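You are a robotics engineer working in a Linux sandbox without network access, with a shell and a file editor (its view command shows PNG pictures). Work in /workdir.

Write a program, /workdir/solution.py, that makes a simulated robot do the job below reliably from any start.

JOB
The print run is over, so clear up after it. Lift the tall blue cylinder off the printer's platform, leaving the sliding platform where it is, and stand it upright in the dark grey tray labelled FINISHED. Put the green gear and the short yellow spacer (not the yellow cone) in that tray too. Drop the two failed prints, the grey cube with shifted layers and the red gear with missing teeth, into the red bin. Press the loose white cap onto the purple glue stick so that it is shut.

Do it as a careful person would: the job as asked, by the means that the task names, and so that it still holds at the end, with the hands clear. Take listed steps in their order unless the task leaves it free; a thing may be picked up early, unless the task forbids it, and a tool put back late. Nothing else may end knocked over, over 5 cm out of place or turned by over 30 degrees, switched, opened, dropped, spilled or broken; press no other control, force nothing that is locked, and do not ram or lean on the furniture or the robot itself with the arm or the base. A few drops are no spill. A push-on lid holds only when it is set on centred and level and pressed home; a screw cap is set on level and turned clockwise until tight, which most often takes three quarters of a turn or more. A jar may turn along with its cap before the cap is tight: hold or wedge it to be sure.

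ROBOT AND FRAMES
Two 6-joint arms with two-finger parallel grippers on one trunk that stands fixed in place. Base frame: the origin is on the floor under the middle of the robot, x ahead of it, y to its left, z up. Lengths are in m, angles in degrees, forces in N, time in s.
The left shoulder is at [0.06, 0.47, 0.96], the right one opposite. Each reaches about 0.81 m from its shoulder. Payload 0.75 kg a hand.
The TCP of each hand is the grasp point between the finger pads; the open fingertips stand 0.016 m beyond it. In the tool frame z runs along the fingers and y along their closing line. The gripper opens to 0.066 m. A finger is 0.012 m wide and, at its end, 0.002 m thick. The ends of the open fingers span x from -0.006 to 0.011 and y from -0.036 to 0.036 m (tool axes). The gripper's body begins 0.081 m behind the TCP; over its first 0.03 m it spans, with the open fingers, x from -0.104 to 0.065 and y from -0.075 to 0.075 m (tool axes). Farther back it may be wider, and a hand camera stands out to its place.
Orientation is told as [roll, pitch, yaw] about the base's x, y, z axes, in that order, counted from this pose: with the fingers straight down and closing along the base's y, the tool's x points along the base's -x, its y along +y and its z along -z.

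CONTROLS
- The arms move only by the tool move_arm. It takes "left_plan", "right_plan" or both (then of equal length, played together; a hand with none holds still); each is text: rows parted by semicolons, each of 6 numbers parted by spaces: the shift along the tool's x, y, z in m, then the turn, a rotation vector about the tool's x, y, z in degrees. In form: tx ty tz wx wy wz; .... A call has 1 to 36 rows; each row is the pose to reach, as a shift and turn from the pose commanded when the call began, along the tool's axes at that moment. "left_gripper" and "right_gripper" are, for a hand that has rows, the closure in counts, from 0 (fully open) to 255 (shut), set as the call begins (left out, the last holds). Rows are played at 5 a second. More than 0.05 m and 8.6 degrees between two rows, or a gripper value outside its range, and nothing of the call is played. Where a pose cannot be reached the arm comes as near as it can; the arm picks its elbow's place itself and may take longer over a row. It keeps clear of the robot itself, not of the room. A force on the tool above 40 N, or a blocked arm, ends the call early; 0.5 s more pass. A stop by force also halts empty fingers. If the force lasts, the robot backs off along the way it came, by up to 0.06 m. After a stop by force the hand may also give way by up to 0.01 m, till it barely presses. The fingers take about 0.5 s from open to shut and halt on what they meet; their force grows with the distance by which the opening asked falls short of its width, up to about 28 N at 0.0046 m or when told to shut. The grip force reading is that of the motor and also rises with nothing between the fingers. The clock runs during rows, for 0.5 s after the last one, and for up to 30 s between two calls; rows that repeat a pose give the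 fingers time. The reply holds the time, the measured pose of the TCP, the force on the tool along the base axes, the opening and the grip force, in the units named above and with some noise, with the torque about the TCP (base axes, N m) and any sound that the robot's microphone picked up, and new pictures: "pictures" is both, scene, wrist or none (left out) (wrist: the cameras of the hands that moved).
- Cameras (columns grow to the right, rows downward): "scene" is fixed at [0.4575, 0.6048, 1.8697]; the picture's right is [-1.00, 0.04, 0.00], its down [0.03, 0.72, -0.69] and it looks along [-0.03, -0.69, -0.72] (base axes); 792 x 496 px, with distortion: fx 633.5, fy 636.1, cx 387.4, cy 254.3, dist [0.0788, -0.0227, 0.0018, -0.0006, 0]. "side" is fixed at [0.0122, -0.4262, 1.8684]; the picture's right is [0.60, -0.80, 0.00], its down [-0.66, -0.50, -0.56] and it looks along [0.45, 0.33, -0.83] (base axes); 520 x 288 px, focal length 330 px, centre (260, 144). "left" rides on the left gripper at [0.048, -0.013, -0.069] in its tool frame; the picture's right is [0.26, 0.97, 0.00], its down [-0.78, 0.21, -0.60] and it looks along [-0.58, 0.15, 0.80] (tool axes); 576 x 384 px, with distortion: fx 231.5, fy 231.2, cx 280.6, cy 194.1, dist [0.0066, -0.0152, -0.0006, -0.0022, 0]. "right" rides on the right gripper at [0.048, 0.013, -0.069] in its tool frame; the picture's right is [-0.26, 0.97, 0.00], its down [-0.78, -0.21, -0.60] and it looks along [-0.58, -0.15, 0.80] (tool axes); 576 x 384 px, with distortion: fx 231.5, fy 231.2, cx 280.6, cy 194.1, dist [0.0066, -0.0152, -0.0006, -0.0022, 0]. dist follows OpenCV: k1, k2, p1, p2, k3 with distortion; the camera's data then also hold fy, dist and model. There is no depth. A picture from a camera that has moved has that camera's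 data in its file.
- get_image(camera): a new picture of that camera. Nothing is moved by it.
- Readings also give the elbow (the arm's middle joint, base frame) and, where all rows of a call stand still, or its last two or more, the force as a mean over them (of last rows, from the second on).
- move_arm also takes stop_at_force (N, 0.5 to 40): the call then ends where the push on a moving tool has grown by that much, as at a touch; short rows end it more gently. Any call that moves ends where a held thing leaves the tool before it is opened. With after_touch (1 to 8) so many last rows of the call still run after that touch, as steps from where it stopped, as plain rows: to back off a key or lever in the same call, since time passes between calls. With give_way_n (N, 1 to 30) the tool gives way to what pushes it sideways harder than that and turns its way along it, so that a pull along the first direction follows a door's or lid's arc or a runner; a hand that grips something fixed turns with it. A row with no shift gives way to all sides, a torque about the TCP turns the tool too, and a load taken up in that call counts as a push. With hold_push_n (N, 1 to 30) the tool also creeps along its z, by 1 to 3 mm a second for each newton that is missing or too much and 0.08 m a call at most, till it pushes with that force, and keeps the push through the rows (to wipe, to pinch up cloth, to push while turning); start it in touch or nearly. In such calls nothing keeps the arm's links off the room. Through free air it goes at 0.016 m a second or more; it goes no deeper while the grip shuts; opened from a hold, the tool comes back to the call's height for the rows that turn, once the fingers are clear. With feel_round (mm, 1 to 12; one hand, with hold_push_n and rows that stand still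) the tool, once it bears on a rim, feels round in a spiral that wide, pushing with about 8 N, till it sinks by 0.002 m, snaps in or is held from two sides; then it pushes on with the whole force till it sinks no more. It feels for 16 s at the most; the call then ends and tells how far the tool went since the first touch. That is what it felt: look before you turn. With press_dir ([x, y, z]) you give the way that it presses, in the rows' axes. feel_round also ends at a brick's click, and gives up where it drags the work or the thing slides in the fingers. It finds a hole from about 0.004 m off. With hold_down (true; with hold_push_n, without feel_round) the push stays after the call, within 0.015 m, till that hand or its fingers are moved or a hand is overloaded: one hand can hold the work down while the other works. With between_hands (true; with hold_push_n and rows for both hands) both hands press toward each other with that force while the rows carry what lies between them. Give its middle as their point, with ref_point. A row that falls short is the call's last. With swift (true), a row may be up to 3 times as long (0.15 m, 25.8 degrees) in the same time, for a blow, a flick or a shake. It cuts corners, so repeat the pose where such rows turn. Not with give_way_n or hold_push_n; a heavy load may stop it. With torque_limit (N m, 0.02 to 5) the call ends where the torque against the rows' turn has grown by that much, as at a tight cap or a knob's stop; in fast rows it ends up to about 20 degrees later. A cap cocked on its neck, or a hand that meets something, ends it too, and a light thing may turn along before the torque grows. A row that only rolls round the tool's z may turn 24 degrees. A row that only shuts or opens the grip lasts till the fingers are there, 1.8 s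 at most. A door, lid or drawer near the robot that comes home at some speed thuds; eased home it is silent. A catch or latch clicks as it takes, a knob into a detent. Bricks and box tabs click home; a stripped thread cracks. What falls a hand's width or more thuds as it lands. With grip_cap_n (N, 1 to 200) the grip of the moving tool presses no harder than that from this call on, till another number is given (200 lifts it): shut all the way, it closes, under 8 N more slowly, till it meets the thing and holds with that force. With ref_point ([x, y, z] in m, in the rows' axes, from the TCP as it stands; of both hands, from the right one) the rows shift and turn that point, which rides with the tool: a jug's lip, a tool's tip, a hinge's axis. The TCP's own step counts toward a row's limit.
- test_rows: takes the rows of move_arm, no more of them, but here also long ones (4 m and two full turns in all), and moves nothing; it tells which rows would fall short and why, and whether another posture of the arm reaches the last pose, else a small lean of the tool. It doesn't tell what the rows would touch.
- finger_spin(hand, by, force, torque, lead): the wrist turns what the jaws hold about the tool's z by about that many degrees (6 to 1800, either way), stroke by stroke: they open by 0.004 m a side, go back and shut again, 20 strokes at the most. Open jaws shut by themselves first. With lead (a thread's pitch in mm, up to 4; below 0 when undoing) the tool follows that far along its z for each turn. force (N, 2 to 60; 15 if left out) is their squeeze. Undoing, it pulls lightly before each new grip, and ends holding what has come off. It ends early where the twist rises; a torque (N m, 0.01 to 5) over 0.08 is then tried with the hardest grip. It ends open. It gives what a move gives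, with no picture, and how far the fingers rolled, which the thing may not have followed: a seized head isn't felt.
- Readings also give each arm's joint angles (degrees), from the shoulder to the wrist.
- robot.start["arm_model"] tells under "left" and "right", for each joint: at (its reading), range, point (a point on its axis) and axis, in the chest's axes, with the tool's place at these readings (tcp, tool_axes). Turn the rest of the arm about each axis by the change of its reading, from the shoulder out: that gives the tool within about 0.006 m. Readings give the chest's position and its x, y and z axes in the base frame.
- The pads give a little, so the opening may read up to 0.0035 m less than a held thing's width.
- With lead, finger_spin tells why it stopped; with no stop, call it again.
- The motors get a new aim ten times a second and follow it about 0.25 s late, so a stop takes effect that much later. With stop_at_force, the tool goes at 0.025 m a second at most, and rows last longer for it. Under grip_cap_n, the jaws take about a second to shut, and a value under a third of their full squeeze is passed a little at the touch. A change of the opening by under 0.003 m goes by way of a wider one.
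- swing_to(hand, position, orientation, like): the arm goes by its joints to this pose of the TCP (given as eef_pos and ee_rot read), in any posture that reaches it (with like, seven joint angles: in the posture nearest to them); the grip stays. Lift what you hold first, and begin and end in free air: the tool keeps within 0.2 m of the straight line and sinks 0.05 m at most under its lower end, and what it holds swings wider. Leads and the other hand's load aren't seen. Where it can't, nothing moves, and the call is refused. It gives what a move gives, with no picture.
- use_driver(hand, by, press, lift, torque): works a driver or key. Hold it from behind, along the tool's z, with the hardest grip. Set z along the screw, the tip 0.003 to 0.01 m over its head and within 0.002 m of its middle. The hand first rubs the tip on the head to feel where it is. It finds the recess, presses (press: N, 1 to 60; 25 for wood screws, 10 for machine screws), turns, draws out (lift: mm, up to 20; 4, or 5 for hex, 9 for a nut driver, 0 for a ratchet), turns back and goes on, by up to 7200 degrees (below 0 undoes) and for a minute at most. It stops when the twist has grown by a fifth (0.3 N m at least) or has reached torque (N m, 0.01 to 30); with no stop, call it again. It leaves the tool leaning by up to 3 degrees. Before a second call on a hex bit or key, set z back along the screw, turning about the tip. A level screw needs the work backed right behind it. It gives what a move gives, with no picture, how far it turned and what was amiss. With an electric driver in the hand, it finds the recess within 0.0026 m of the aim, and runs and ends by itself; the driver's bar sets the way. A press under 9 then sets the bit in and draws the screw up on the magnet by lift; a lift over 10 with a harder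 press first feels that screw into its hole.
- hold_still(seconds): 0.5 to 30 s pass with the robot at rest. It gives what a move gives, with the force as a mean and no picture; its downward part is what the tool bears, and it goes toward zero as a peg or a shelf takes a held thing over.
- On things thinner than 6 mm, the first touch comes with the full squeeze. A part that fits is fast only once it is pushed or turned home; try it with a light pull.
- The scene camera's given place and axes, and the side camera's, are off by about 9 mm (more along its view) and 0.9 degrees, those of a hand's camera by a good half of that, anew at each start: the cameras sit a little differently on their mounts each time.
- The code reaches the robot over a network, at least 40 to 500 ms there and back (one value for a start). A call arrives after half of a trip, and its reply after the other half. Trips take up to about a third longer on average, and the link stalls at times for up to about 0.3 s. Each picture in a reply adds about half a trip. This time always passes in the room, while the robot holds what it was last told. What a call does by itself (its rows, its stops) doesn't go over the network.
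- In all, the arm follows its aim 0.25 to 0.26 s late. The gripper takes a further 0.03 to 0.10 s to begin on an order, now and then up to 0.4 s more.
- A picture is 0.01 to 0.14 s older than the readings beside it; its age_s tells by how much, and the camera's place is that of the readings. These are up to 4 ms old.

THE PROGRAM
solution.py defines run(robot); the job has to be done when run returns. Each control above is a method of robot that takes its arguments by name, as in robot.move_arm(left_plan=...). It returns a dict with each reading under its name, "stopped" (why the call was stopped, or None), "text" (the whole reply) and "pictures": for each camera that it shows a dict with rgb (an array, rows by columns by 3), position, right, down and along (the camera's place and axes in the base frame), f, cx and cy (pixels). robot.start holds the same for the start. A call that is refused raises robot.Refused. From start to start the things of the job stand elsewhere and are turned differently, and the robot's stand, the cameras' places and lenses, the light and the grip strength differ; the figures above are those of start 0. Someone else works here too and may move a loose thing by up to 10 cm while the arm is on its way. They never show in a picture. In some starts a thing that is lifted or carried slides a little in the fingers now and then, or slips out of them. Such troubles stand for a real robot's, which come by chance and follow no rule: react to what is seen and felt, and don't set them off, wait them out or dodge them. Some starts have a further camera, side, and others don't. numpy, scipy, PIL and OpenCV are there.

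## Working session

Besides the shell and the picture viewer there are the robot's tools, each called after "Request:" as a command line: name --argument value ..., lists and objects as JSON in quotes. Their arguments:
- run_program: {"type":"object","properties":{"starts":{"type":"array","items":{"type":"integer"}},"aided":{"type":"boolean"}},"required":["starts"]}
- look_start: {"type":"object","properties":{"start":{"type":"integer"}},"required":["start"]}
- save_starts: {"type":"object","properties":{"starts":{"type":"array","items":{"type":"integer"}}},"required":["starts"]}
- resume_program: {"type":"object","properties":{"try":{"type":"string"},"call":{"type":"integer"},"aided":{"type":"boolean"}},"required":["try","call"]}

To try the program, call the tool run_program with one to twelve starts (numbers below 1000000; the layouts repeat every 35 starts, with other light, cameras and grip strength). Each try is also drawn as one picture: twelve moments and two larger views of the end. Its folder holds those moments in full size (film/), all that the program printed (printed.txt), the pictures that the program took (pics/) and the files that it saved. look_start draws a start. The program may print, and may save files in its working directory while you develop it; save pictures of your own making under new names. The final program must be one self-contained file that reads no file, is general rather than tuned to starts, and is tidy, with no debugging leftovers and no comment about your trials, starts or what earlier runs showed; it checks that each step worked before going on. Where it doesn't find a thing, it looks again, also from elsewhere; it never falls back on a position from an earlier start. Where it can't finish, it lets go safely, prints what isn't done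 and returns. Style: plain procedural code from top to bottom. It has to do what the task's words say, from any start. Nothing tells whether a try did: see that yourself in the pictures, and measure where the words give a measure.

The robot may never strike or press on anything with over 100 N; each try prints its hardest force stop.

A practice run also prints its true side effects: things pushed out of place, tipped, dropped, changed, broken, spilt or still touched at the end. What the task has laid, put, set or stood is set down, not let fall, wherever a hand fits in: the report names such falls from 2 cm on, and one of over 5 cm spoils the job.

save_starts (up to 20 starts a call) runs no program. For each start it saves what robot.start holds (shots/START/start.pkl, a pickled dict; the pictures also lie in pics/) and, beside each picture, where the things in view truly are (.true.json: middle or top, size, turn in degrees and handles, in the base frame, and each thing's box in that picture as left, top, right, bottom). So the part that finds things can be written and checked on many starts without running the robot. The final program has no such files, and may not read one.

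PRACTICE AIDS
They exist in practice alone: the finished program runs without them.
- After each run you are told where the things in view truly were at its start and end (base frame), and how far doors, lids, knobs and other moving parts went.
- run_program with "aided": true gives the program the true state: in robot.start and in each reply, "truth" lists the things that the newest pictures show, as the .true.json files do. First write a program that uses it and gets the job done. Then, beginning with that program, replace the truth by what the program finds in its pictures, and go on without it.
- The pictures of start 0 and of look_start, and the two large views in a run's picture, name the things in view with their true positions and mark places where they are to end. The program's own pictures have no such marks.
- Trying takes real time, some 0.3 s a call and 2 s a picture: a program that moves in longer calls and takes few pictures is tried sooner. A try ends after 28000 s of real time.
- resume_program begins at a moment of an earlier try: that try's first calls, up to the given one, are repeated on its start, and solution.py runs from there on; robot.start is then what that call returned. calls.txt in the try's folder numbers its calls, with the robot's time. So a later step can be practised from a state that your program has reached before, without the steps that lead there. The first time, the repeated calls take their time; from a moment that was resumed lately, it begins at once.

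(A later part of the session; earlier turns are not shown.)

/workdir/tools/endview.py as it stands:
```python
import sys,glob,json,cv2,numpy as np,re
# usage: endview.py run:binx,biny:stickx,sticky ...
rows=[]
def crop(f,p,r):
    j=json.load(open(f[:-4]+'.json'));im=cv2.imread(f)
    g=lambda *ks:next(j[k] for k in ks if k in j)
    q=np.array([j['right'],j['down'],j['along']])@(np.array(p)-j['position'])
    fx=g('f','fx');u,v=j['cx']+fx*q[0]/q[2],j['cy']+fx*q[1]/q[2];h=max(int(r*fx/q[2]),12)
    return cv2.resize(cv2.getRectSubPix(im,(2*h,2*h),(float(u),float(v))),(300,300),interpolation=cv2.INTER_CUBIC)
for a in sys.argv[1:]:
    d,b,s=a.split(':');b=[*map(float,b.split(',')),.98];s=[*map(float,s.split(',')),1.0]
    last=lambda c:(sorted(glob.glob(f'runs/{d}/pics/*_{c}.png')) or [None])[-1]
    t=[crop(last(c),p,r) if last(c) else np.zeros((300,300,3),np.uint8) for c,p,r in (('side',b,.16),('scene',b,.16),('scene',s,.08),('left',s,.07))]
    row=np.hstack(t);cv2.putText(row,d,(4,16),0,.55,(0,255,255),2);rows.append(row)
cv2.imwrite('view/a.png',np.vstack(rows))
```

Request:
run_program --starts '[4000,4035,4004,4007,3994,3995,3996,3998,4002,4006,4009,4011]'

```text
start 4000: the program ran to its end; ended at 350 s after 183 calls; force stops 0; side effects: none; picture: runs/038_start4000/film.png
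truly, at the start (base frame, m): cylinder middle [0.719, -0.282, 1.113], turned 90.0 degrees; finished tray top [0.56, -0.3, 0.944], turned 90.0 degrees; cube with shifted layers middle [0.458, -0.151, 0.952], turned -178.0 degrees; reject bin middle [0.58, -0.04, 1.002], turned 90.0 degrees; gear with missing teeth middle [0.391, -0.078, 0.948], turned 96.0 degrees; gear middle [0.375, -0.179, 0.948], turned 93.0 degrees; spacer middle [0.408, -0.37, 0.952], turned -144.0 degrees; glue stick middle [0.656, 0.079, 0.982], turned -130.0 degrees; finished tray middle [0.56, -0.3, 0.957], turned 90.0 degrees; cone middle [0.683, 0.535, 0.971], turned 136.0 degrees
truly, at the end (base frame, m): cylinder middle [0.585, -0.248, 1.013], turned 94.0 degrees; finished tray top [0.56, -0.3, 0.944], turned 90.0 degrees; cube with shifted layers middle [0.612, 0.008, 0.956], turned -169.0 degrees; reject bin middle [0.58, -0.04, 1.002], turned 90.0 degrees; gear with missing teeth middle [0.513, -0.069, 0.952], turned 95.0 degrees; gear middle [0.539, -0.317, 0.952], turned 54.0 degrees; spacer middle [0.596, -0.345, 0.956], turned -157.0 degrees; glue stick middle [0.629, 0.095, 0.982], turned -131.0 degrees; finished tray middle [0.56, -0.3, 0.957], turned 90.0 degrees
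truly, parts that move: bench scale tare button slides from 0 (shut) to 2 (open) mm: -0 at the start, -0 to -0 on the way, -0 at the end; print platform slides from 0 (shut) to 160 (open) mm: 0 at the start, 0 to 0 on the way, 0 at the end; upright cable chain slides from -2 (shut) to 168 (open) mm: 0.2 at the start, 0.2 to 0.3 on the way, 0.3 at the end; print head slides from -5 (shut) to 125 (open) mm: -0 at the start, -0 to -0 on the way, -0 at the end; printer stop key slides from 0 (shut) to 3 (open) mm: -0 at the start, -0 to -0 on the way, -0 at the end; printer heat key slides from 0 (shut) to 3 (open) mm: -0 at the start, -0 to -0 on the way, -0 at the end; printer park key slides from 0 (shut) to 3 (open) mm: -0 at the start, -0 to -0 on the way, -0 at the end; printer gantry slides from 0 (shut) to 168 (open) mm: 0.5 at the start, 0.5 to 0.6 on the way, 0.6 at the end
All done.

start 4035: the program ran to its end; ended at 298 s after 176 calls; force stops 0; side effects: none; picture: runs/038_start4035/film.png
truly, at the start (base frame, m): cylinder middle [0.719, -0.282, 1.113], turned 90.0 degrees; finished tray top [0.56, -0.3, 0.944], turned 90.0 degrees; cube with shifted layers middle [0.458, -0.151, 0.952], turned -178.0 degrees; reject bin middle [0.58, -0.04, 1.002], turned 90.0 degrees; gear with missing teeth middle [0.391, -0.078, 0.948], turned 96.0 degrees; gear middle [0.375, -0.179, 0.948], turned 93.0 degrees; spacer middle [0.408, -0.37, 0.952], turned -144.0 degrees; glue stick middle [0.656, 0.079, 0.982], turned -130.0 degrees; finished tray middle [0.56, -0.3, 0.957], turned 90.0 degrees; cone middle [0.683, 0.535, 0.971], turned 136.0 degrees
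truly, at the end (base frame, m): cylinder middle [0.582, -0.245, 1.013], turned 96.0 degrees; finished tray top [0.56, -0.298, 0.944], turned 90.0 degrees; cube with shifted layers middle [0.667, -0.018, 0.957], turned -61.0 degrees; reject bin middle [0.58, -0.04, 1.002], turned 90.0 degrees; gear with missing teeth middle [0.514, -0.067, 0.952], turned 96.0 degrees; gear middle [0.538, -0.316, 0.952], turned 54.0 degrees; spacer middle [0.596, -0.342, 0.956], turned -157.0 degrees; glue stick middle [0.624, 0.097, 0.982], turned -130.0 degrees; finished tray middle [0.56, -0.298, 0.957], turned 90.0 degrees
truly, parts that move: bench scale tare button slides from 0 (shut) to 2 (open) mm: -0 at the start, -0 to -0 on the way, -0 at the end; print platform slides from 0 (shut) to 160 (open) mm: 0 at the start, 0 to 0 on the way, 0 at the end; upright cable chain slides from -2 (shut) to 168 (open) mm: 0.2 at the start, 0.2 to 0.2 on the way, 0.2 at the end; print head slides from -5 (shut) to 125 (open) mm: -0 at the start, -0 to -0 on the way, -0 at the end; printer stop key slides from 0 (shut) to 3 (open) mm: -0 at the start, -0 to -0 on the way, -0 at the end; printer heat key slides from 0 (shut) to 3 (open) mm: -0 at the start, -0 to -0 on the way, -0 at the end; filament feed lever turns from 0 (shut) to 60 (open) degrees: -0 at the start, -0 to -0 on the way, -0 at the end; printer gantry slides from 0 (shut) to 168 (open) mm: 0.5 at the start, 0.5 to 0.6 on the way, 0.6 at the end
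All done.

start 4004: the program ran to its end; ended at 322 s after 163 calls; force stops 0; side effects: none; picture: runs/038_start4004/film.png
truly, at the start (base frame, m): cylinder middle [0.669, -0.232, 1.113], turned 90.0 degrees; finished tray top [0.51, -0.25, 0.944], turned 90.0 degrees; cube with shifted layers middle [0.395, -0.132, 0.952], turned 66.0 degrees; reject bin middle [0.53, 0.01, 1.002], turned 90.0 degrees; gear with missing teeth middle [0.341, 0.035, 0.948], turned -85.0 degrees; gear middle [0.363, -0.206, 0.948], turned 10.0 degrees; spacer middle [0.471, -0.399, 0.952], turned 114.0 degrees; glue stick middle [0.389, 0.164, 0.982], turned 130.0 degrees; finished tray middle [0.51, -0.25, 0.957], turned 90.0 degrees; bench scale tare button middle [0.614, 0.34, 0.959], slid to -0.0 (shut 0.0, open 0.002); cone middle [0.633, 0.585, 0.971], turned 136.0 degrees; glue stick cap middle [0.39, 0.11, 0.954], turned 90.0 degrees; star knob middle [0.633, 0.685, 0.958], turned 116.0 degrees
truly, at the end (base frame, m): cylinder middle [0.538, -0.194, 1.013], turned 99.0 degrees; finished tray top [0.51, -0.25, 0.944], turned 90.0 degrees; cube with shifted layers middle [0.517, -0.028, 0.956], turned 138.0 degrees; reject bin middle [0.53, 0.01, 1.002], turned 90.0 degrees; gear with missing teeth middle [0.464, -0.022, 0.952], turned -98.0 degrees; gear middle [0.489, -0.268, 0.952], turned -21.0 degrees; spacer middle [0.545, -0.292, 0.956], turned 70.0 degrees; glue stick middle [0.388, 0.164, 0.982], turned 129.0 degrees; glue stick cap middle [0.388, 0.164, 1.022], turned 18.0 degrees; finished tray middle [0.51, -0.25, 0.957], turned 90.0 degrees; bench scale tare button middle [0.614, 0.34, 0.959], slid to -0.0 (shut 0.0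, open 0.002); cone middle [0.633, 0.585, 0.971], turned 136.0 degrees
truly, parts that move: bench scale tare button slides from 0 (shut) to 2 (open) mm: -0 at the start, -0 to -0 on the way, -0 at the end; print platform slides from 0 (shut) to 160 (open) mm: 0 at the start, 0 to 0 on the way, 0 at the end; printer stop key slides from 0 (shut) to 3 (open) mm: -0 at the start, -0 to -0 on the way, -0 at the end; printer heat key slides from 0 (shut) to 3 (open) mm: -0 at the start, -0 to -0 on the way, -0 at the end; printer print key slides from 0 (shut) to 3 (open) mm: -0 at the start, -0 to -0 on the way, -0 at the end; upright cable chain slides from -2 (shut) to 168 (open) mm: 0.2 at the start, 0.2 to 0.2 on the way, 0.2 at the end; print head slides from -5 (shut) to 125 (open) mm: -0 at the start, -0 to -0 on the way, -0 at the end; filament feed lever turns from 0 (shut) to 60 (open) degrees: -0 at the start, -0 to -0 on the way, -0 at the end
All done.

start 4007: the program ran to its end; ended at 262 s after 149 calls; force stops 0; side effects: none; picture: runs/038_start4007/film.png
truly, at the start (base frame, m): cylinder middle [0.719, -0.382, 1.113], turned 90.0 degrees; finished tray top [0.56, -0.4, 0.944], turned 90.0 degrees; cube with shifted layers middle [0.393, -0.307, 0.952], turned 83.0 degrees; reject bin middle [0.58, -0.14, 1.002], turned 90.0 degrees; gear with missing teeth middle [0.399, -0.166, 0.948], turned 130.0 degrees; gear middle [0.382, -0.39, 0.948], turned 145.0 degrees; spacer middle [0.376, -0.473, 0.952], turned 46.0 degrees; glue stick middle [0.605, 0.127, 0.982], turned 141.0 degrees; finished tray middle [0.56, -0.4, 0.957], turned 90.0 degrees; cone middle [0.683, 0.435, 0.971], turned 136.0 degrees; star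 knob middle [0.683, 0.535, 0.958], turned 116.0 degrees
truly, at the end (base frame, m): cylinder middle [0.584, -0.346, 1.013], turned 95.0 degrees; finished tray top [0.56, -0.4, 0.944], turned 90.0 degrees; cube with shifted layers middle [0.57, -0.141, 0.956], turned -113.0 degrees; reject bin middle [0.58, -0.14, 1.002], turned 90.0 degrees; gear with missing teeth middle [0.509, -0.17, 0.952], turned 122.0 degrees; gear middle [0.537, -0.418, 0.952], turned 139.0 degrees; spacer middle [0.594, -0.431, 0.956], turned 54.0 degrees; glue stick middle [0.606, 0.127, 0.982], turned 141.0 degrees; finished tray middle [0.56, -0.4, 0.957], turned 90.0 degrees; cone middle [0.683, 0.435, 0.971], turned 136.0 degrees; star knob middle [0.683, 0.535, 0.958], turned 116.0 degrees
truly, parts that move: bench scale tare button slides from 0 (shut) to 2 (open) mm: -0 at the start, -0 to -0 on the way, -0 at the end; print platform slides from 0 (shut) to 160 (open) mm: 0 at the start, 0 to 0 on the way, 0 at the end; upright cable chain slides from -2 (shut) to 168 (open) mm: 0.2 at the start, 0.2 to 0.3 on the way, 0.3 at the end; printer stop key slides from 0 (shut) to 3 (open) mm: -0 at the start, -0 to -0 on the way, -0 at the end; print head slides from -5 (shut) to 125 (open) mm: -0 at the start, -0 to -0 on the way, -0 at the end; printer heat key slides from 0 (shut) to 3 (open) mm: -0 at the start, -0 to -0 on the way, -0 at the end; printer park key slides from 0 (shut) to 3 (open) mm: -0 at the start, -0 to -0 on the way, -0 at the end; printer gantry slides from 0 (shut) to 168 (open) mm: 0.5 at the start, 0.5 to 0.7 on the way, 0.7 at the end
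All done.

start 3994: the program ran to its end; ended at 315 s after 154 calls; force stops 0; side effects: none; picture: runs/038_start3994/film.png
truly, at the start (base frame, m): cylinder middle [0.619, -0.082, 1.113], turned 90.0 degrees; finished tray top [0.46, -0.1, 0.944], turned 90.0 degrees; cube with shifted layers middle [0.321, 0.09, 0.952], turned 108.0 degrees; reject bin middle [0.48, 0.16, 1.002], turned 90.0 degrees; gear with missing teeth middle [0.314, 0.174, 0.948], turned -176.0 degrees; gear middle [0.325, -0.02, 0.948], turned -116.0 degrees; spacer middle [0.321, -0.184, 0.952], turned 144.0 degrees; glue stick middle [0.571, 0.351, 0.982], turned 24.0 degrees; glue stick cap middle [0.34, 0.26, 0.954], turned 90.0 degrees; bench scale tare button middle [0.564, 0.49, 0.959], slid to -0.0 (shut 0.0, open 0.002); cube with shifted layers middle [0.446, 0.184, 0.956], turned -179.0 degrees; bench scale middle [0.65, 0.545, 0.949], turned -90.0 degrees; cone middle [0.583, 0.735, 0.971], turned 136.0 degrees; gear with missing teeth middle [0.52, 0.151, 0.952], turned -96.0 degrees
truly, at the end (base frame, m): cylinder middle [0.483, -0.05, 1.013], turned 100.0 degrees; finished tray top [0.46, -0.099, 0.944], turned 90.0 degrees; cube with shifted layers middle [0.473, 0.11, 0.957], turned -30.0 degrees; reject bin middle [0.48, 0.16, 1.002], turned 90.0 degrees; gear middle [0.437, -0.117, 0.952], turned -166.0 degrees; spacer middle [0.496, -0.132, 0.956], turned 110.0 degrees; glue stick middle [0.571, 0.352, 0.982], turned 24.0 degrees; glue stick cap middle [0.571, 0.352, 1.022], turned 113.0 degrees; bench scale tare button middle [0.564, 0.49, 0.959], slid to -0.0 (shut 0.0, open 0.002); cube with shifted layers middle [0.446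, 0.184, 0.956], turned -179.0 degrees; bench scale middle [0.65, 0.545, 0.949], turned -90.0 degrees
truly, parts that move: bench scale tare button slides from 0 (shut) to 2 (open) mm: -0 at the start, -0 to -0 on the way, -0 at the end; printer print key slides from 0 (shut) to 3 (open) mm: -0 at the start, -0 to -0 on the way, -0 at the end; printer home key slides from 0 (shut) to 3 (open) mm: -0 at the start, -0 to -0 on the way, -0 at the end; printer park key slides from 0 (shut) to 3 (open) mm: -0 at the start, -0 to -0 on the way, -0 at the end; printer stop key slides from 0 (shut) to 3 (open) mm: -0 at the start, -0 to -0 on the way, -0 at the end; printer heat key slides from 0 (shut) to 3 (open) mm: -0 at the start, -0 to -0 on the way, -0 at the end; print platform slides from 0 (shut) to 160 (open) mm: 0 at the start, 0 to 0 on the way, 0 at the end; upright cable chain slides from -2 (shut) to 168 (open) mm: 0.2 at the start, 0.2 to 0.2 on the way, 0.2 at the end
All done.

start 3995: the program ran to its end; ended at 318 s after 173 calls; force stops 0; side effects: none; picture: runs/038_start3995/film.png
truly, at the start (base frame, m): cylinder middle [0.719, -0.182, 1.113], turned 90.0 degrees; finished tray top [0.56, -0.2, 0.944], turned 90.0 degrees; cube with shifted layers middle [0.426, -0.104, 0.952], turned -159.0 degrees; reject bin middle [0.58, 0.06, 1.002], turned 90.0 degrees; gear with missing teeth middle [0.411, 0.072, 0.948], turned -42.0 degrees; gear middle [0.447, -0.168, 0.948], turned -6.0 degrees; spacer middle [0.389, -0.359, 0.952], turned -3.0 degrees; glue stick middle [0.611, 0.29, 0.982], turned 128.0 degrees; glue stick cap middle [0.44, 0.16, 0.954], turned 90.0 degrees; bench scale tare button middle [0.664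, 0.39, 0.959], slid to -0.0 (shut 0.0, open 0.002); finished tray middle [0.56, -0.2, 0.957], turned 90.0 degrees
truly, at the end (base frame, m): cylinder middle [0.583, -0.15, 1.013], turned 98.0 degrees; finished tray top [0.56, -0.2, 0.944], turned 90.0 degrees; cube with shifted layers middle [0.668, 0.052, 0.957], turned 109.0 degrees; reject bin middle [0.58, 0.06, 1.002], turned 90.0 degrees; gear with missing teeth middle [0.517, 0.032, 0.952], turned -59.0 degrees; gear middle [0.537, -0.218, 0.952], turned -25.0 degrees; spacer middle [0.593, -0.231, 0.956], turned -8.0 degrees; glue stick middle [0.611, 0.29, 0.982], turned 129.0 degrees; glue stick cap middle [0.611, 0.29, 1.022], turned 112.0 degrees; bench scale tare button middle [0.664, 0.39, 0.959], slid to -0.0 (shut 0.0, open 0.002); finished tray middle [0.56, -0.2, 0.957], turned 90.0 degrees
truly, parts that move: bench scale tare button slides from 0 (shut) to 2 (open) mm: -0 at the start, -0 to -0 on the way, -0 at the end; print platform slides from 0 (shut) to 160 (open) mm: 0 at the start, 0 to 0 on the way, 0 at the end; upright cable chain slides from -2 (shut) to 168 (open) mm: 0.2 at the start, 0.2 to 0.2 on the way, 0.2 at the end; printer stop key slides from 0 (shut) to 3 (open) mm: -0 at the start, -0 to -0 on the way, -0 at the end; printer heat key slides from 0 (shut) to 3 (open) mm: -0 at the start, -0 to -0 on the way, -0 at the end; print head slides from -5 (shut) to 125 (open) mm: -0 at the start, -0 to -0 on the way, -0 at the end; printer park key slides from 0 (shut) to 3 (open) mm: -0 at the start, -0 to -0 on the way, -0 at the end; filament feed lever turns from 0 (shut) to 60 (open) degrees: -0 at the start, -0 to -0 on the way, -0 at the end
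All done.

start 3996: the program ran to its end; ended at 256 s after 146 calls; force stops 0; side effects: none; picture: runs/038_start3996/film.png
truly, at the start (base frame, m): cylinder middle [0.669, -0.232, 1.113], turned 90.0 degrees; finished tray top [0.51, -0.25, 0.944], turned 90.0 degrees; cube with shifted layers middle [0.352, -0.152, 0.952], turned 106.0 degrees; reject bin middle [0.53, 0.01, 1.002], turned 90.0 degrees; gear with missing teeth middle [0.339, 0.031, 0.948], turned -128.0 degrees; gear middle [0.352, -0.257, 0.948], turned -84.0 degrees; spacer middle [0.33, -0.342, 0.952], turned 77.0 degrees; glue stick middle [0.598, 0.241, 0.982], turned -38.0 degrees; finished tray middle [0.51, -0.25, 0.957], turned 90.0 degrees; bench scale tare button middle [0.614, 0.34, 0.959], slid to -0.0 (shut 0.0, open 0.002); cone middle [0.633, 0.585, 0.971], turned 136.0 degrees; glue stick cap middle [0.39, 0.11, 0.954], turned 90.0 degrees; star knob middle [0.633, 0.685, 0.958], turned 116.0 degrees
truly, at the end (base frame, m): cylinder middle [0.536, -0.195, 1.013], turned 98.0 degrees; finished tray top [0.51, -0.25, 0.944], turned 90.0 degrees; reject bin middle [0.53, 0.01, 1.002], turned 90.0 degrees; gear with missing teeth middle [0.51, -0.024, 0.952], turned -98.0 degrees; gear middle [0.489, -0.267, 0.952], turned -123.0 degrees; spacer middle [0.545, -0.293, 0.956], turned 62.0 degrees; glue stick middle [0.597, 0.241, 0.982], turned -36.0 degrees; finished tray middle [0.51, -0.25, 0.957], turned 90.0 degrees; bench scale tare button middle [0.614, 0.34, 0.959], slid to -0.0 (shut 0.0, open 0.002); glue stick cap middle [0.597, 0.241, 1.022], turned 120.0 degrees; cone middle [0.633, 0.585, 0.971], turned 136.0 degrees
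truly, parts that move: bench scale tare button slides from 0 (shut) to 2 (open) mm: -0 at the start, -0 to -0 on the way, -0 at the end; print platform slides from 0 (shut) to 160 (open) mm: 0 at the start, 0 to 0 on the way, -0 at the end; printer stop key slides from 0 (shut) to 3 (open) mm: -0 at the start, -0 to -0 on the way, -0 at the end; printer heat key slides from 0 (shut) to 3 (open) mm: -0 at the start, -0 to -0 on the way, -0 at the end; printer print key slides from 0 (shut) to 3 (open) mm: -0 at the start, -0 to -0 on the way, -0 at the end; upright cable chain slides from -2 (shut) to 168 (open) mm: 0.2 at the start, 0.2 to 0.3 on the way, 0.3 at the end; print head slides from -5 (shut) to 125 (open) mm: -0 at the start, -0 to -0 on the way, -0 at the end; filament feed lever turns from 0 (shut) to 60 (open) degrees: -0 at the start, -0 to -0 on the way, -0 at the end
All done.

start 3998: the program ran to its end; ended at 240 s after 149 calls; force stops 0; side effects: none; picture: runs/038_start3998/film.png
truly, at the start (base frame, m): cylinder middle [0.669, -0.132, 1.113], turned 90.0 degrees; finished tray top [0.51, -0.15, 0.944], turned 90.0 degrees; cube with shifted layers middle [0.394, -0.099, 0.952], turned 3.0 degrees; reject bin middle [0.53, 0.11, 1.002], turned 90.0 degrees; gear with missing teeth middle [0.344, 0.127, 0.948], turned 149.0 degrees; gear middle [0.325, -0.041, 0.948], turned 110.0 degrees; spacer middle [0.33, -0.127, 0.952], turned -91.0 degrees; glue stick middle [0.387, 0.295, 0.982], turned -3.0 degrees; glue stick cap middle [0.39, 0.21, 0.954], turned 90.0 degrees; bench scale tare button middle [0.614, 0.44, 0.959], slid to -0.0 (shut 0.0, open 0.002); finished tray middle [0.51, -0.15, 0.957],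 turned 90.0 degrees; cube with shifted layers middle [0.496, 0.134, 0.956], turned -179.0 degrees; cone middle [0.633, 0.685, 0.971], turned 136.0 degrees
truly, at the end (base frame, m): cylinder middle [0.531, -0.102, 1.013], turned 98.0 degrees; finished tray top [0.51, -0.151, 0.944], turned 90.0 degrees; cube with shifted layers middle [0.52, 0.074, 0.956], turned -38.0 degrees; reject bin middle [0.53, 0.11, 1.002], turned 90.0 degrees; gear with missing teeth middle [0.465, 0.074, 0.952], turned 148.0 degrees; gear middle [0.495, -0.169, 0.952], turned 58.0 degrees; spacer middle [0.546, -0.194, 0.956], turned -137.0 degrees; glue stick middle [0.383, 0.297, 0.982], turned -3.0 degrees; glue stick cap middle [0.383, 0.297, 1.022], turned 83.0 degrees; cube with shifted layers middle [0.496, 0.134, 0.956], turned -179.0 degrees
truly, parts that move: bench scale tare button slides from 0 (shut) to 2 (open) mm: -0 at the start, -0 to -0 on the way, -0 at the end; printer print key slides from 0 (shut) to 3 (open) mm: -0 at the start, -0 to -0 on the way, -0 at the end; printer home key slides from 0 (shut) to 3 (open) mm: -0 at the start, -0 to -0 on the way, -0 at the end; print platform slides from 0 (shut) to 160 (open) mm: 0 at the start, 0 to 0 on the way, 0 at the end; printer stop key slides from 0 (shut) to 3 (open) mm: -0 at the start, -0 to -0 on the way, -0 at the end; printer heat key slides from 0 (shut) to 3 (open) mm: -0 at the start, -0 to -0 on the way, -0 at the end; upright cable chain slides from -2 (shut) to 168 (open) mm: 0.2 at the start, 0.2 to 0.2 on the way, 0.2 at the end; print head slides from -5 (shut) to 125 (open) mm: -0 at the start, -0 to -0 on the way, -0 at the end
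All done.

start 4002: the program ran to its end; ended at 235 s after 144 calls; force stops 0; side effects: none; picture: runs/038_start4002/film.png
truly, at the start (base frame, m): cylinder middle [0.669, -0.132, 1.113], turned 90.0 degrees; finished tray top [0.51, -0.15, 0.944], turned 90.0 degrees; cube with shifted layers middle [0.36, -0.001, 0.952], turned -63.0 degrees; reject bin middle [0.53, 0.11, 1.002], turned 90.0 degrees; gear with missing teeth middle [0.344, 0.113, 0.948], turned 6.0 degrees; gear middle [0.322, -0.155, 0.948], turned -87.0 degrees; spacer middle [0.343, -0.218, 0.952], turned -164.0 degrees; glue stick middle [0.449, 0.287, 0.982], turned 13.0 degrees; glue stick cap middle [0.39, 0.21, 0.954], turned 90.0 degrees; bench scale tare button middle [0.614, 0.44, 0.959], slid to -0.0 (shut 0.0, open 0.002); finished tray middle [0.51, -0.15, 0.957], turned 90.0 degrees; cone middle [0.633, 0.685, 0.971], turned 136.0 degrees
truly, at the end (base frame, m): cylinder middle [0.53, -0.099, 1.013], turned 98.0 degrees; finished tray top [0.509, -0.149, 0.944], turned 90.0 degrees; cube with shifted layers middle [0.522, 0.076, 0.956], turned -173.0 degrees; reject bin middle [0.53, 0.11, 1.002], turned 90.0 degrees; gear with missing teeth middle [0.473, 0.085, 0.952], turned 22.0 degrees; gear middle [0.488, -0.167, 0.952], turned -155.0 degrees; spacer middle [0.545, -0.191, 0.956], turned 166.0 degrees; glue stick middle [0.446, 0.287, 0.982], turned 13.0 degrees; glue stick cap middle [0.446, 0.287, 1.022], turned 104.0 degrees; bench scale tare button middle [0.614, 0.44, 0.959], slid to -0.0 (shut 0.0, open 0.002)
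truly, parts that move: bench scale tare button slides from 0 (shut) to 2 (open) mm: -0 at the start, -0 to -0 on the way, -0 at the end; printer print key slides from 0 (shut) to 3 (open) mm: -0 at the start, -0 to -0 on the way, -0 at the end; printer home key slides from 0 (shut) to 3 (open) mm: -0 at the start, -0 to -0 on the way, -0 at the end; print platform slides from 0 (shut) to 160 (open) mm: 0 at the start, 0 to 0 on the way, 0 at the end; printer stop key slides from 0 (shut) to 3 (open) mm: -0 at the start, -0 to -0 on the way, -0 at the end; printer heat key slides from 0 (shut) to 3 (open) mm: -0 at the start, -0 to -0 on the way, -0 at the end; upright cable chain slides from -2 (shut) to 168 (open) mm: 0.2 at the start, 0.2 to 0.3 on the way, 0.3 at the end; print head slides from -5 (shut) to 125 (open) mm: -0 at the start, -0 to -0 on the way, -0 at the end
All done.

start 4006: the program ran to its end; ended at 233 s after 139 calls; force stops 0; side effects: none; picture: runs/038_start4006/film.png
truly, at the start (base frame, m): cylinder middle [0.619, -0.182, 1.113], turned 90.0 degrees; finished tray top [0.46, -0.2, 0.944], turned 90.0 degrees; cube with shifted layers middle [0.283, -0.036, 0.952], turned 140.0 degrees; reject bin middle [0.48, 0.06, 1.002], turned 90.0 degrees; gear with missing teeth middle [0.307, 0.099, 0.948], turned -88.0 degrees; gear middle [0.28, -0.173, 0.948], turned 3.0 degrees; spacer middle [0.391, -0.369, 0.952], turned 89.0 degrees; glue stick middle [0.287, 0.202, 0.982], turned -152.0 degrees; bench scale tare button middle [0.564, 0.39, 0.959], slid to -0.0 (shut 0.0, open 0.002); glue stick cap middle [0.34, 0.16, 0.954], turned 90.0 degrees; finished tray middle [0.46, -0.2, 0.957], turned 90.0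 degrees; cone middle [0.583, 0.635, 0.971], turned 136.0 degrees; bench scale middle [0.65, 0.445, 0.949], turned -90.0 degrees; gear middle [0.645, 0.635, 0.952], turned 162.0 degrees; sample tray middle [0.615, 0.685, 0.955], turned 87.0 degrees; star knob middle [0.583, 0.735, 0.958], turned 116.0 degrees
truly, at the end (base frame, m): cylinder middle [0.484, -0.148, 1.013], turned 96.0 degrees; finished tray top [0.46, -0.199, 0.944], turned 90.0 degrees; cube with shifted layers middle [0.479, 0.063, 0.959], turned 9.0 degrees; reject bin middle [0.48, 0.06, 1.002], turned 90.0 degrees; gear middle [0.441, -0.217, 0.952], turned -39.0 degrees; spacer middle [0.498, -0.241, 0.956], turned 90.0 degrees; glue stick middle [0.287, 0.202, 0.982], turned -152.0 degrees; glue stick cap middle [0.287, 0.202, 1.022], turned 148.0 degrees; bench scale tare button middle [0.564, 0.39, 0.959], slid to -0.0 (shut 0.0, open 0.002); cone middle [0.583, 0.635, 0.971], turned 136.0 degrees; finished tray middle [0.46, -0.199, 0.957], turned 90.0 degrees; bench scale middle [0.65, 0.445, 0.949], turned -90.0 degrees; gear middle [0.645, 0.635, 0.952], turned 162.0 degrees; sample tray middle [0.615, 0.685, 0.955], turned 87.0 degrees; star knob middle [0.583, 0.735, 0.958], turned 116.0 degrees
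truly, parts that move: bench scale tare button slides from 0 (shut) to 2 (open) mm: -0 at the start, -0 to -0 on the way, -0 at the end; printer print key slides from 0 (shut) to 3 (open) mm: -0 at the start, -0 to -0 on the way, -0 at the end; printer home key slides from 0 (shut) to 3 (open) mm: -0 at the start, -0 to -0 on the way, -0 at the end; printer park key slides from 0 (shut) to 3 (open) mm: -0 at the start, -0 to -0 on the way, -0 at the end; printer stop key slides from 0 (shut) to 3 (open) mm: -0 at the start, -0 to -0 on the way, -0 at the end; print platform slides from 0 (shut) to 160 (open) mm: 0 at the start, 0 to 0 on the way, 0 at the end; printer heat key slides from 0 (shut) to 3 (open) mm: -0 at the start, -0 to -0 on the way, -0 at the end; upright cable chain slides from -2 (shut) to 168 (open) mm: 0.2 at the start, 0.2 to 0.3 on the way, 0.3 at the end
All done.

start 4009: the program ran to its end; ended at 262 s after 182 calls; force stops 0; side effects: none; picture: runs/038_start4009/film.png
truly, at the start (base frame, m): cylinder middle [0.719, -0.182, 1.113], turned 90.0 degrees; finished tray top [0.523, -0.236, 0.944], turned -95.0 degrees; cube with shifted layers middle [0.557, -0.053, 0.952], turned 115.0 degrees; reject bin middle [0.58, 0.06, 1.002], turned 90.0 degrees; gear with missing teeth middle [0.478, -0.074, 0.948], turned -171.0 degrees; gear middle [0.394, -0.137, 0.948], turned 86.0 degrees; spacer middle [0.408, -0.323, 0.952], turned -62.0 degrees; glue stick middle [0.541, 0.264, 0.982], turned 62.0 degrees; finished tray middle [0.523, -0.236, 0.957], turned -95.0 degrees; glue stick cap middle [0.44, 0.16, 0.954], turned 90.0 degrees; bench scale tare button middle [0.664, 0.39, 0.959], slid to -0.0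 (shut 0.0, open 0.002)
truly, at the end (base frame, m): cylinder middle [0.55, -0.188, 1.013], turned 97.0 degrees; finished tray top [0.523, -0.236, 0.944], turned -95.0 degrees; cube with shifted layers middle [0.62, 0.096, 0.957], turned 12.0 degrees; reject bin middle [0.58, 0.06, 1.002], turned 90.0 degrees; gear with missing teeth middle [0.515, 0.03, 0.952], turned -128.0 degrees; gear middle [0.498, -0.252, 0.952], turned 38.0 degrees; spacer middle [0.556, -0.27, 0.956], turned -73.0 degrees; glue stick middle [0.539, 0.265, 0.982], turned 62.0 degrees; glue stick cap middle [0.539, 0.265, 1.022], turned 106.0 degrees; finished tray middle [0.523, -0.236, 0.957], turned -95.0 degrees; bench scale tare button middle [0.664, 0.39, 0.959], slid to -0.0 (shut 0.0, open 0.002)
truly, parts that move: bench scale tare button slides from 0 (shut) to 2 (open) mm: -0 at the start, -0 to -0 on the way, -0 at the end; print platform slides from 0 (shut) to 160 (open) mm: 0 at the start, 0 to 0 on the way, 0 at the end; upright cable chain slides from -2 (shut) to 168 (open) mm: 0.2 at the start, 0.2 to 0.3 on the way, 0.3 at the end; printer stop key slides from 0 (shut) to 3 (open) mm: -0 at the start, -0 to -0 on the way, -0 at the end; printer heat key slides from 0 (shut) to 3 (open) mm: -0 at the start, -0 to -0 on the way, -0 at the end; print head slides from -5 (shut) to 125 (open) mm: -0 at the start, -0 to -0 on the way, -0 at the end; printer park key slides from 0 (shut) to 3 (open) mm: -0 at the start, -0 to -0 on the way, -0 at the end; filament feed lever turns from 0 (shut) to 60 (open) degrees: -0 at the start, -0 to -0 on the way, -0 at the end
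All done.

start 4011: the program ran to its end; ended at 248 s after 151 calls; force stops 0; side effects: none; picture: runs/038_start4011/film.png
truly, at the start (base frame, m): cylinder middle [0.669, -0.232, 1.113], turned 90.0 degrees; finished tray top [0.51, -0.25, 0.944], turned 90.0 degrees; cube with shifted layers middle [0.31, -0.137, 0.952], turned -84.0 degrees; reject bin middle [0.53, 0.01, 1.002], turned 90.0 degrees; gear with missing teeth middle [0.32, 0.038, 0.948], turned 82.0 degrees; gear middle [0.375, -0.259, 0.948], turned 2.0 degrees; spacer middle [0.353, -0.193, 0.952], turned 55.0 degrees; glue stick middle [0.516, 0.124, 0.982], turned -29.0 degrees; finished tray middle [0.51, -0.25, 0.957], turned 90.0 degrees; bench scale tare button middle [0.614, 0.34, 0.959], slid to -0.0 (shut 0.0, open 0.002); cone middle [0.633, 0.585, 0.971], turned 136.0 degrees; glue stick cap middle [0.39, 0.11, 0.954], turned 90.0 degrees; star knob middle [0.633, 0.685, 0.958], turned 116.0 degrees
truly, at the end (base frame, m): cylinder middle [0.541, -0.201, 1.013], turned 98.0 degrees; finished tray top [0.51, -0.25, 0.944], turned 90.0 degrees; cube with shifted layers middle [0.554, 0.039, 0.959], turned -44.0 degrees; reject bin middle [0.53, 0.01, 1.002], turned 90.0 degrees; gear with missing teeth middle [0.467, -0.015, 0.952], turned 67.0 degrees; gear middle [0.49, -0.269, 0.952], turned -51.0 degrees; spacer middle [0.547, -0.292, 0.956], turned -6.0 degrees; glue stick middle [0.515, 0.126, 0.982], turned -28.0 degrees; finished tray middle [0.51, -0.25, 0.957], turned 90.0 degrees; bench scale tare button middle [0.614, 0.34, 0.959], slid to -0.0 (shut 0.0, open 0.002); cone middle [0.633, 0.585, 0.971], turned 136.0 degrees; glue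 stick cap middle [0.515, 0.126, 1.022], turned 88.0 degrees
truly, parts that move: bench scale tare button slides from 0 (shut) to 2 (open) mm: -0 at the start, -0 to -0 on the way, -0 at the end; print platform slides from 0 (shut) to 160 (open) mm: 0 at the start, 0 to 0 on the way, 0 at the end; printer stop key slides from 0 (shut) to 3 (open) mm: -0 at the start, -0 to -0 on the way, -0 at the end; printer heat key slides from 0 (shut) to 3 (open) mm: -0 at the start, -0 to -0 on the way, -0 at the end; printer print key slides from 0 (shut) to 3 (open) mm: -0 at the start, -0 to -0 on the way, -0 at the end; upright cable chain slides from -2 (shut) to 168 (open) mm: 0.2 at the start, 0.2 to 0.3 on the way, 0.3 at the end; print head slides from -5 (shut) to 125 (open) mm: -0 at the start, -0 to -0 on the way, -0 at the end; filament feed lever turns from 0 (shut) to 60 (open) degrees: -0 at the start, -0 to -0 on the way, -0 at the end
All done.
```

```bash
cd /workdir && python3 tools/endview.py 038_start4000:0.58,-0.04:0.629,0.095 038_start4035:0.58,-0.04:0.624,0.097 038_start4007:0.58,-0.14:0.606,0.127 038_start3996:0.53,0.01:0.597,0.241; for s in 4000 4035 4007 3994 3996 4006; do echo -n "$s: "; tail -1 runs/038_start$s/calls.txt; done; cat exp/peek3_tail.py
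```

```text
4000: 183 349.7 s get_image
4035: 176 297.7 s get_image
4007: 149 261.7 s move_arm
3994: 154 314.4 s get_image
3996: 146 255.8 s get_image
4006: 139 233.2 s get_image
        park(cell, side)
    missing = [f"{name} to the {GOALS[name]}" for name in GOALS if not done[name]]
    print("Not done, or not confirmed: " + ", ".join(missing) if missing else "All done.")


def run(robot):
    t=robot.get_image(camera="scene")["truth"]
    b=next(x["centre"] for x in t if x["name"]=="reject bin")
    seen={}
    side="right" if b[1]<0 else "left"
    s=1 if side=="right" else -1
    def go(p,yaw,tilt):
        o=Rotation.from_matrix(hand_axes(yaw,tilt)@FINGERS_DOWN).as_euler("xyz",degrees=True).tolist()
        try:
            robot.swing_to(hand=side,position=p,orientation=o)
        except robot.Refused as e:
            print("refused",p,yaw,tilt); return
        r=robot.get_image(camera=side)
        for x in r["truth"]:
            if x["name"] in("cube with shifted layers","gear with missing teeth"): seen[x["name"],tuple(np.round(x["centre"],3).tolist())]=1
    go([0.33,b[1]-0.1*s,1.2],0,10)
    go([b[0]-0.08,b[1]-0.04*s,1.17],40*s,25)
    go([b[0]-0.06,b[1]-0.08*s,1.15],165*s,-30)
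    go([b[0]-0.06,b[1]-0.02*s,1.15],165*s,-30)
    print("bin",b,list(seen))
```

View /workdir/view/a.png

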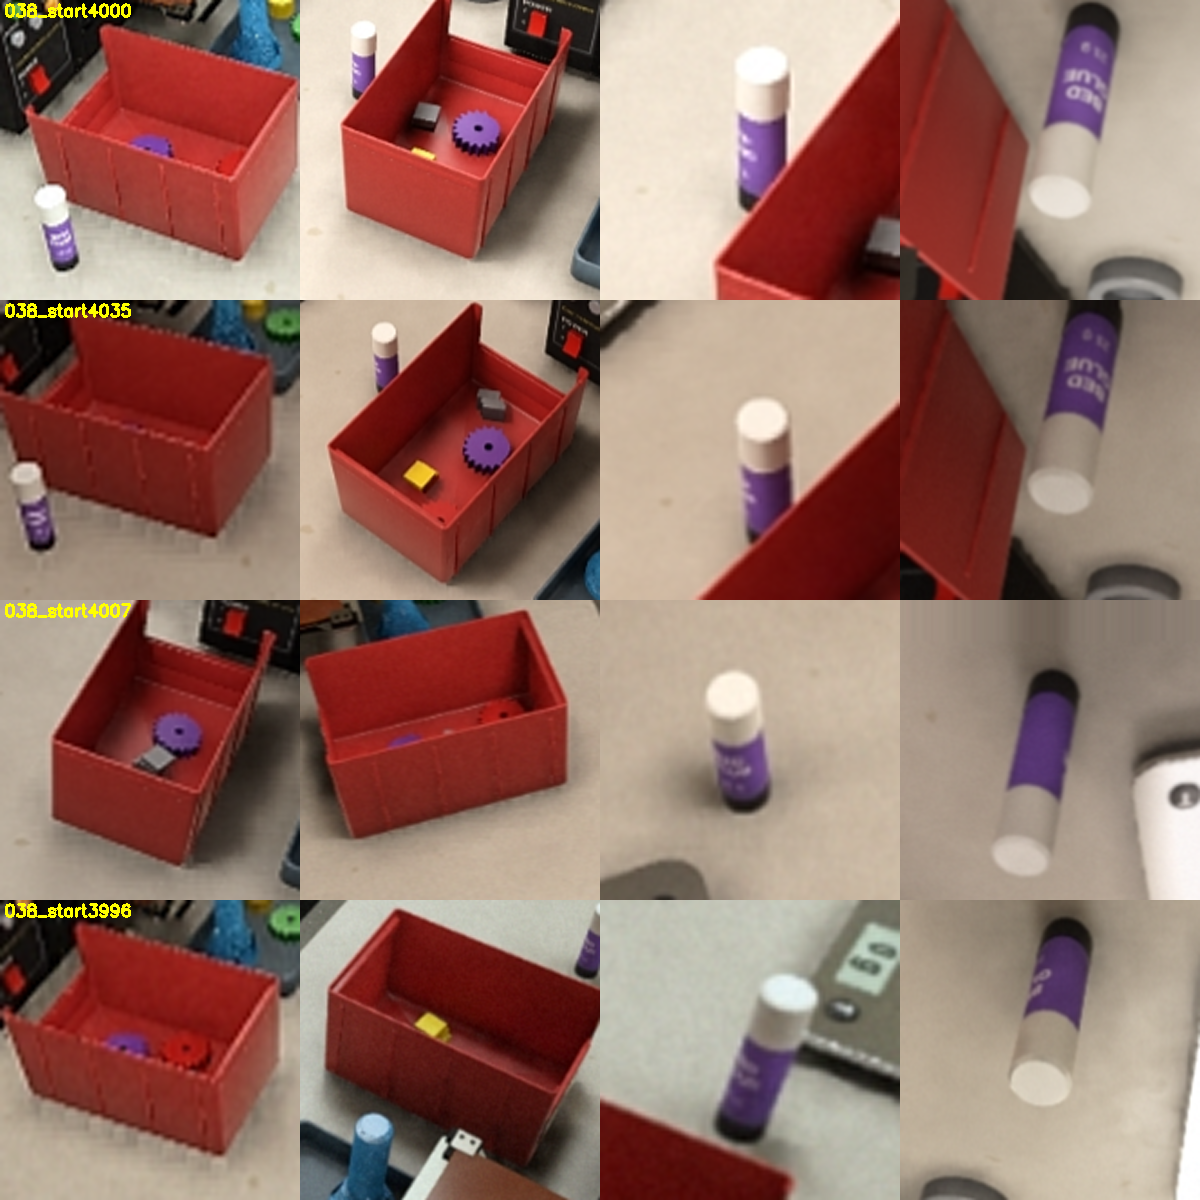

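```bash
cd /workdir && (cat old/final_v2.py; tail -n +4 exp/peek3_tail.py) > solution.py && python3 -m py_compile solution.py && echo ok
```

```text
ok
```

Request:
resume_program --try "038_start3996" --call 146 --aided true

```text
start 3996: the program ran to its end; ended at 257 s after 5 calls; force stops 0; side effects: none; picture: runs/039_start3996/film.png
truly, at the start (base frame, m): cylinder middle [0.669, -0.232, 1.113], turned 90.0 degrees; finished tray top [0.51, -0.25, 0.944], turned 90.0 degrees; cube with shifted layers middle [0.352, -0.152, 0.952], turned 106.0 degrees; reject bin middle [0.53, 0.01, 1.002], turned 90.0 degrees; gear with missing teeth middle [0.339, 0.031, 0.948], turned -128.0 degrees; gear middle [0.352, -0.257, 0.948], turned -84.0 degrees; spacer middle [0.33, -0.342, 0.952], turned 77.0 degrees; glue stick middle [0.598, 0.241, 0.982], turned -38.0 degrees; finished tray middle [0.51, -0.25, 0.957], turned 90.0 degrees; bench scale tare button middle [0.614, 0.34, 0.959], slid to -0.0 (shut 0.0, open 0.002); cone middle [0.633, 0.585, 0.971], turned 136.0 degrees; glue stick cap middle [0.39, 0.11, 0.954], turned 90.0 degrees; star knob middle [0.633, 0.685, 0.958], turned 116.0 degrees
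truly, at the end (base frame, m): cylinder middle [0.536, -0.195, 1.013], turned 98.0 degrees; finished tray top [0.51, -0.25, 0.944], turned 90.0 degrees; reject bin middle [0.53, 0.01, 1.002], turned 90.0 degrees; gear with missing teeth middle [0.51, -0.024, 0.952], turned -98.0 degrees; gear middle [0.489, -0.267, 0.952], turned -123.0 degrees; spacer middle [0.545, -0.293, 0.956], turned 62.0 degrees; glue stick middle [0.597, 0.241, 0.982], turned -36.0 degrees; finished tray middle [0.51, -0.25, 0.957], turned 90.0 degrees; bench scale tare button middle [0.614, 0.34, 0.959], slid to -0.0 (shut 0.0, open 0.002); glue stick cap middle [0.597, 0.241, 1.022], turned 120.0 degrees; cone middle [0.633, 0.585, 0.971], turned 136.0 degrees
truly, parts that move: bench scale tare button slides from 0 (shut) to 2 (open) mm: -0 at the start, -0 to -0 on the way, -0 at the end; print platform slides from 0 (shut) to 160 (open) mm: 0 at the start, 0 to 0 on the way, -0 at the end; printer stop key slides from 0 (shut) to 3 (open) mm: -0 at the start, -0 to -0 on the way, -0 at the end; printer heat key slides from 0 (shut) to 3 (open) mm: -0 at the start, -0 to -0 on the way, -0 at the end; printer print key slides from 0 (shut) to 3 (open) mm: -0 at the start, -0 to -0 on the way, -0 at the end; upright cable chain slides from -2 (shut) to 168 (open) mm: 0.2 at the start, 0.2 to 0.3 on the way, 0.3 at the end; print head slides from -5 (shut) to 125 (open) mm: -0 at the start, -0 to -0 on the way, -0 at the end; filament feed lever turns from 0 (shut) to 60 (open) degrees: -0 at the start, -0 to -0 on the way, -0 at the end
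refused [0.33, 0.11, 1.2] 0 10
refused [0.45, 0.05, 1.17] -40 25
refused [0.47000000000000003, 0.09, 1.15] -165 -30
refused [0.47000000000000003, 0.03, 1.15] -165 -30
bin [0.53, 0.01, 1.002] []
```

Request:
resume_program --try "038_start3994" --call 154 --aided true

```text
start 3994: the program ran to its end; ended at 326 s after 9 calls; force stops 0; side effects: none; picture: runs/040_start3994/film.png
truly, at the start (base frame, m): cylinder middle [0.619, -0.082, 1.113], turned 90.0 degrees; finished tray top [0.46, -0.1, 0.944], turned 90.0 degrees; cube with shifted layers middle [0.321, 0.09, 0.952], turned 108.0 degrees; reject bin middle [0.48, 0.16, 1.002], turned 90.0 degrees; gear with missing teeth middle [0.314, 0.174, 0.948], turned -176.0 degrees; gear middle [0.325, -0.02, 0.948], turned -116.0 degrees; spacer middle [0.321, -0.184, 0.952], turned 144.0 degrees; glue stick middle [0.571, 0.351, 0.982], turned 24.0 degrees; glue stick cap middle [0.34, 0.26, 0.954], turned 90.0 degrees; bench scale tare button middle [0.564, 0.49, 0.959], slid to -0.0 (shut 0.0, open 0.002); cube with shifted layers middle [0.446, 0.184, 0.956], turned -179.0 degrees; bench scale middle [0.65, 0.545, 0.949], turned -90.0 degrees; cone middle [0.583, 0.735, 0.971], turned 136.0 degrees; gear with missing teeth middle [0.52, 0.151, 0.952], turned -96.0 degrees
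truly, at the end (base frame, m): cylinder middle [0.483, -0.05, 1.013], turned 100.0 degrees; finished tray top [0.46, -0.099, 0.944], turned 90.0 degrees; cube with shifted layers middle [0.473, 0.11, 0.957], turned -30.0 degrees; reject bin middle [0.48, 0.16, 1.002], turned 90.0 degrees; gear with missing teeth middle [0.413, 0.132, 0.952], turned -178.0 degrees; gear middle [0.437, -0.117, 0.952], turned -166.0 degrees; spacer middle [0.496, -0.132, 0.956], turned 110.0 degrees; glue stick middle [0.571, 0.352, 0.982], turned 24.0 degrees; cube with shifted layers middle [0.446, 0.184, 0.956], turned -179.0 degrees; gear with missing teeth middle [0.52, 0.151, 0.952], turned -96.0 degrees; printer print key middle [0.66, 0.15, 1.112], slid to -0.0 (shut 0.0, open 0.003); printer home key middle [0.66, 0.155, 1.078], slid to -0.0 (shut 0.0, open 0.003); printer park key middle [0.66, 0.124, 1.078], slid to -0.0 (shut 0.0, open 0.003); printer stop key middle [0.66, 0.098, 1.112], slid to -0.0 (shut 0.0, open 0.003); glue stick cap middle [0.571, 0.352, 1.022], turned 113.0 degrees; printer heat key middle [0.66, 0.093, 1.078], slid to -0.0 (shut 0.0, open 0.003)
truly, parts that move: bench scale tare button slides from 0 (shut) to 2 (open) mm: -0 at the start, -0 to -0 on the way, -0 at the end; printer print key slides from 0 (shut) to 3 (open) mm: -0 at the start, -0 to -0 on the way, -0 at the end; printer home key slides from 0 (shut) to 3 (open) mm: -0 at the start, -0 to -0 on the way, -0 at the end; printer park key slides from 0 (shut) to 3 (open) mm: -0 at the start, -0 to -0 on the way, -0 at the end; printer stop key slides from 0 (shut) to 3 (open) mm: -0 at the start, -0 to -0 on the way, -0 at the end; printer heat key slides from 0 (shut) to 3 (open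) mm: -0 at the start, -0 to -0 on the way, -0 at the end; print platform slides from 0 (shut) to 160 (open) mm: 0 at the start, 0 to 0 on the way, 0 at the end; print head slides from -5 (shut) to 125 (open) mm: -0 at the start, -0 to -0 on the way, -0 at the end
bin [0.48, 0.16, 1.002] [('cube with shifted layers', (0.473, 0.11, 0.957)), ('gear with missing teeth', (0.413, 0.132, 0.952)), ('cube with shifted layers', (0.446, 0.184, 0.956)), ('gear with missing teeth', (0.52, 0.151, 0.952))]
```

Request:
resume_program --try "038_start4006" --call 139 --aided true

```text
start 4006: the program ran to its end; ended at 240 s after 8 calls; force stops 0; side effects: none; picture: runs/041_start4006/film.png
truly, at the start (base frame, m): cylinder middle [0.619, -0.182, 1.113], turned 90.0 degrees; finished tray top [0.46, -0.2, 0.944], turned 90.0 degrees; cube with shifted layers middle [0.283, -0.036, 0.952], turned 140.0 degrees; reject bin middle [0.48, 0.06, 1.002], turned 90.0 degrees; gear with missing teeth middle [0.307, 0.099, 0.948], turned -88.0 degrees; gear middle [0.28, -0.173, 0.948], turned 3.0 degrees; spacer middle [0.391, -0.369, 0.952], turned 89.0 degrees; glue stick middle [0.287, 0.202, 0.982], turned -152.0 degrees; bench scale tare button middle [0.564, 0.39, 0.959], slid to -0.0 (shut 0.0, open 0.002); glue stick cap middle [0.34, 0.16, 0.954], turned 90.0 degrees; finished tray middle [0.46, -0.2, 0.957], turned 90.0 degrees; cone middle [0.583, 0.635, 0.971], turned 136.0 degrees; bench scale middle [0.65, 0.445, 0.949], turned -90.0 degrees; gear middle [0.645, 0.635, 0.952], turned 162.0 degrees; sample tray middle [0.615, 0.685, 0.955], turned 87.0 degrees; star knob middle [0.583, 0.735, 0.958], turned 116.0 degrees
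truly, at the end (base frame, m): cylinder middle [0.484, -0.148, 1.013], turned 96.0 degrees; finished tray top [0.46, -0.199, 0.944], turned 90.0 degrees; cube with shifted layers middle [0.479, 0.063, 0.959], turned 9.0 degrees; reject bin middle [0.48, 0.06, 1.002], turned 90.0 degrees; gear with missing teeth middle [0.412, 0.028, 0.952], turned -92.0 degrees; gear middle [0.441, -0.217, 0.952], turned -39.0 degrees; spacer middle [0.498, -0.241, 0.956], turned 90.0 degrees; glue stick middle [0.287, 0.202, 0.982], turned -152.0 degrees; glue stick cap middle [0.287, 0.202, 1.022], turned 148.0 degrees; cube with shifted layers middle [0.446, 0.084, 0.956], turned -179.0 degrees; gear with missing teeth middle [0.521, 0.051, 0.952], turned -97.0 degrees; printer print key middle [0.66, 0.05, 1.112], slid to -0.0 (shut 0.0, open 0.003); printer home key middle [0.66, 0.055, 1.078], slid to -0.0 (shut 0.0, open 0.003); printer park key middle [0.66, 0.024, 1.078], slid to -0.0 (shut 0.0, open 0.003); printer stop key middle [0.66, -0.002, 1.112], slid to -0.0 (shut 0.0, open 0.003); printer heat key middle [0.66, -0.007, 1.078], slid to -0.0 (shut 0.0, open 0.003)
truly, parts that move: bench scale tare button slides from 0 (shut) to 2 (open) mm: -0 at the start, -0 to -0 on the way, -0 at the end; printer print key slides from 0 (shut) to 3 (open) mm: -0 at the start, -0 to -0 on the way, -0 at the end; printer home key slides from 0 (shut) to 3 (open) mm: -0 at the start, -0 to -0 on the way, -0 at the end; printer park key slides from 0 (shut) to 3 (open) mm: -0 at the start, -0 to -0 on the way, -0 at the end; printer stop key slides from 0 (shut) to 3 (open) mm: -0 at the start, -0 to -0 on the way, -0 at the end; print platform slides from 0 (shut) to 160 (open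) mm: 0 at the start, 0 to 0 on the way, 0 at the end; printer heat key slides from 0 (shut) to 3 (open) mm: -0 at the start, -0 to -0 on the way, -0 at the end; upright cable chain slides from -2 (shut) to 168 (open) mm: 0.2 at the start, 0.2 to 0.3 on the way, 0.3 at the end
refused [0.42, 0.08, 1.15] -165 -30
bin [0.48, 0.06, 1.002] [('cube with shifted layers', (0.479, 0.063, 0.959)), ('gear with missing teeth', (0.412, 0.028, 0.952)), ('cube with shifted layers', (0.446, 0.084, 0.956)), ('gear with missing teeth', (0.521, 0.051, 0.952))]
```

```bash
cd /workdir && cp old/final_v2.py solution.py && cmp solution.py runs/038_start4000/solution.py && echo "restored, identical to the file that was tried"; rm -rf __pycache__
```

```text
restored, identical to the file that was tried
```

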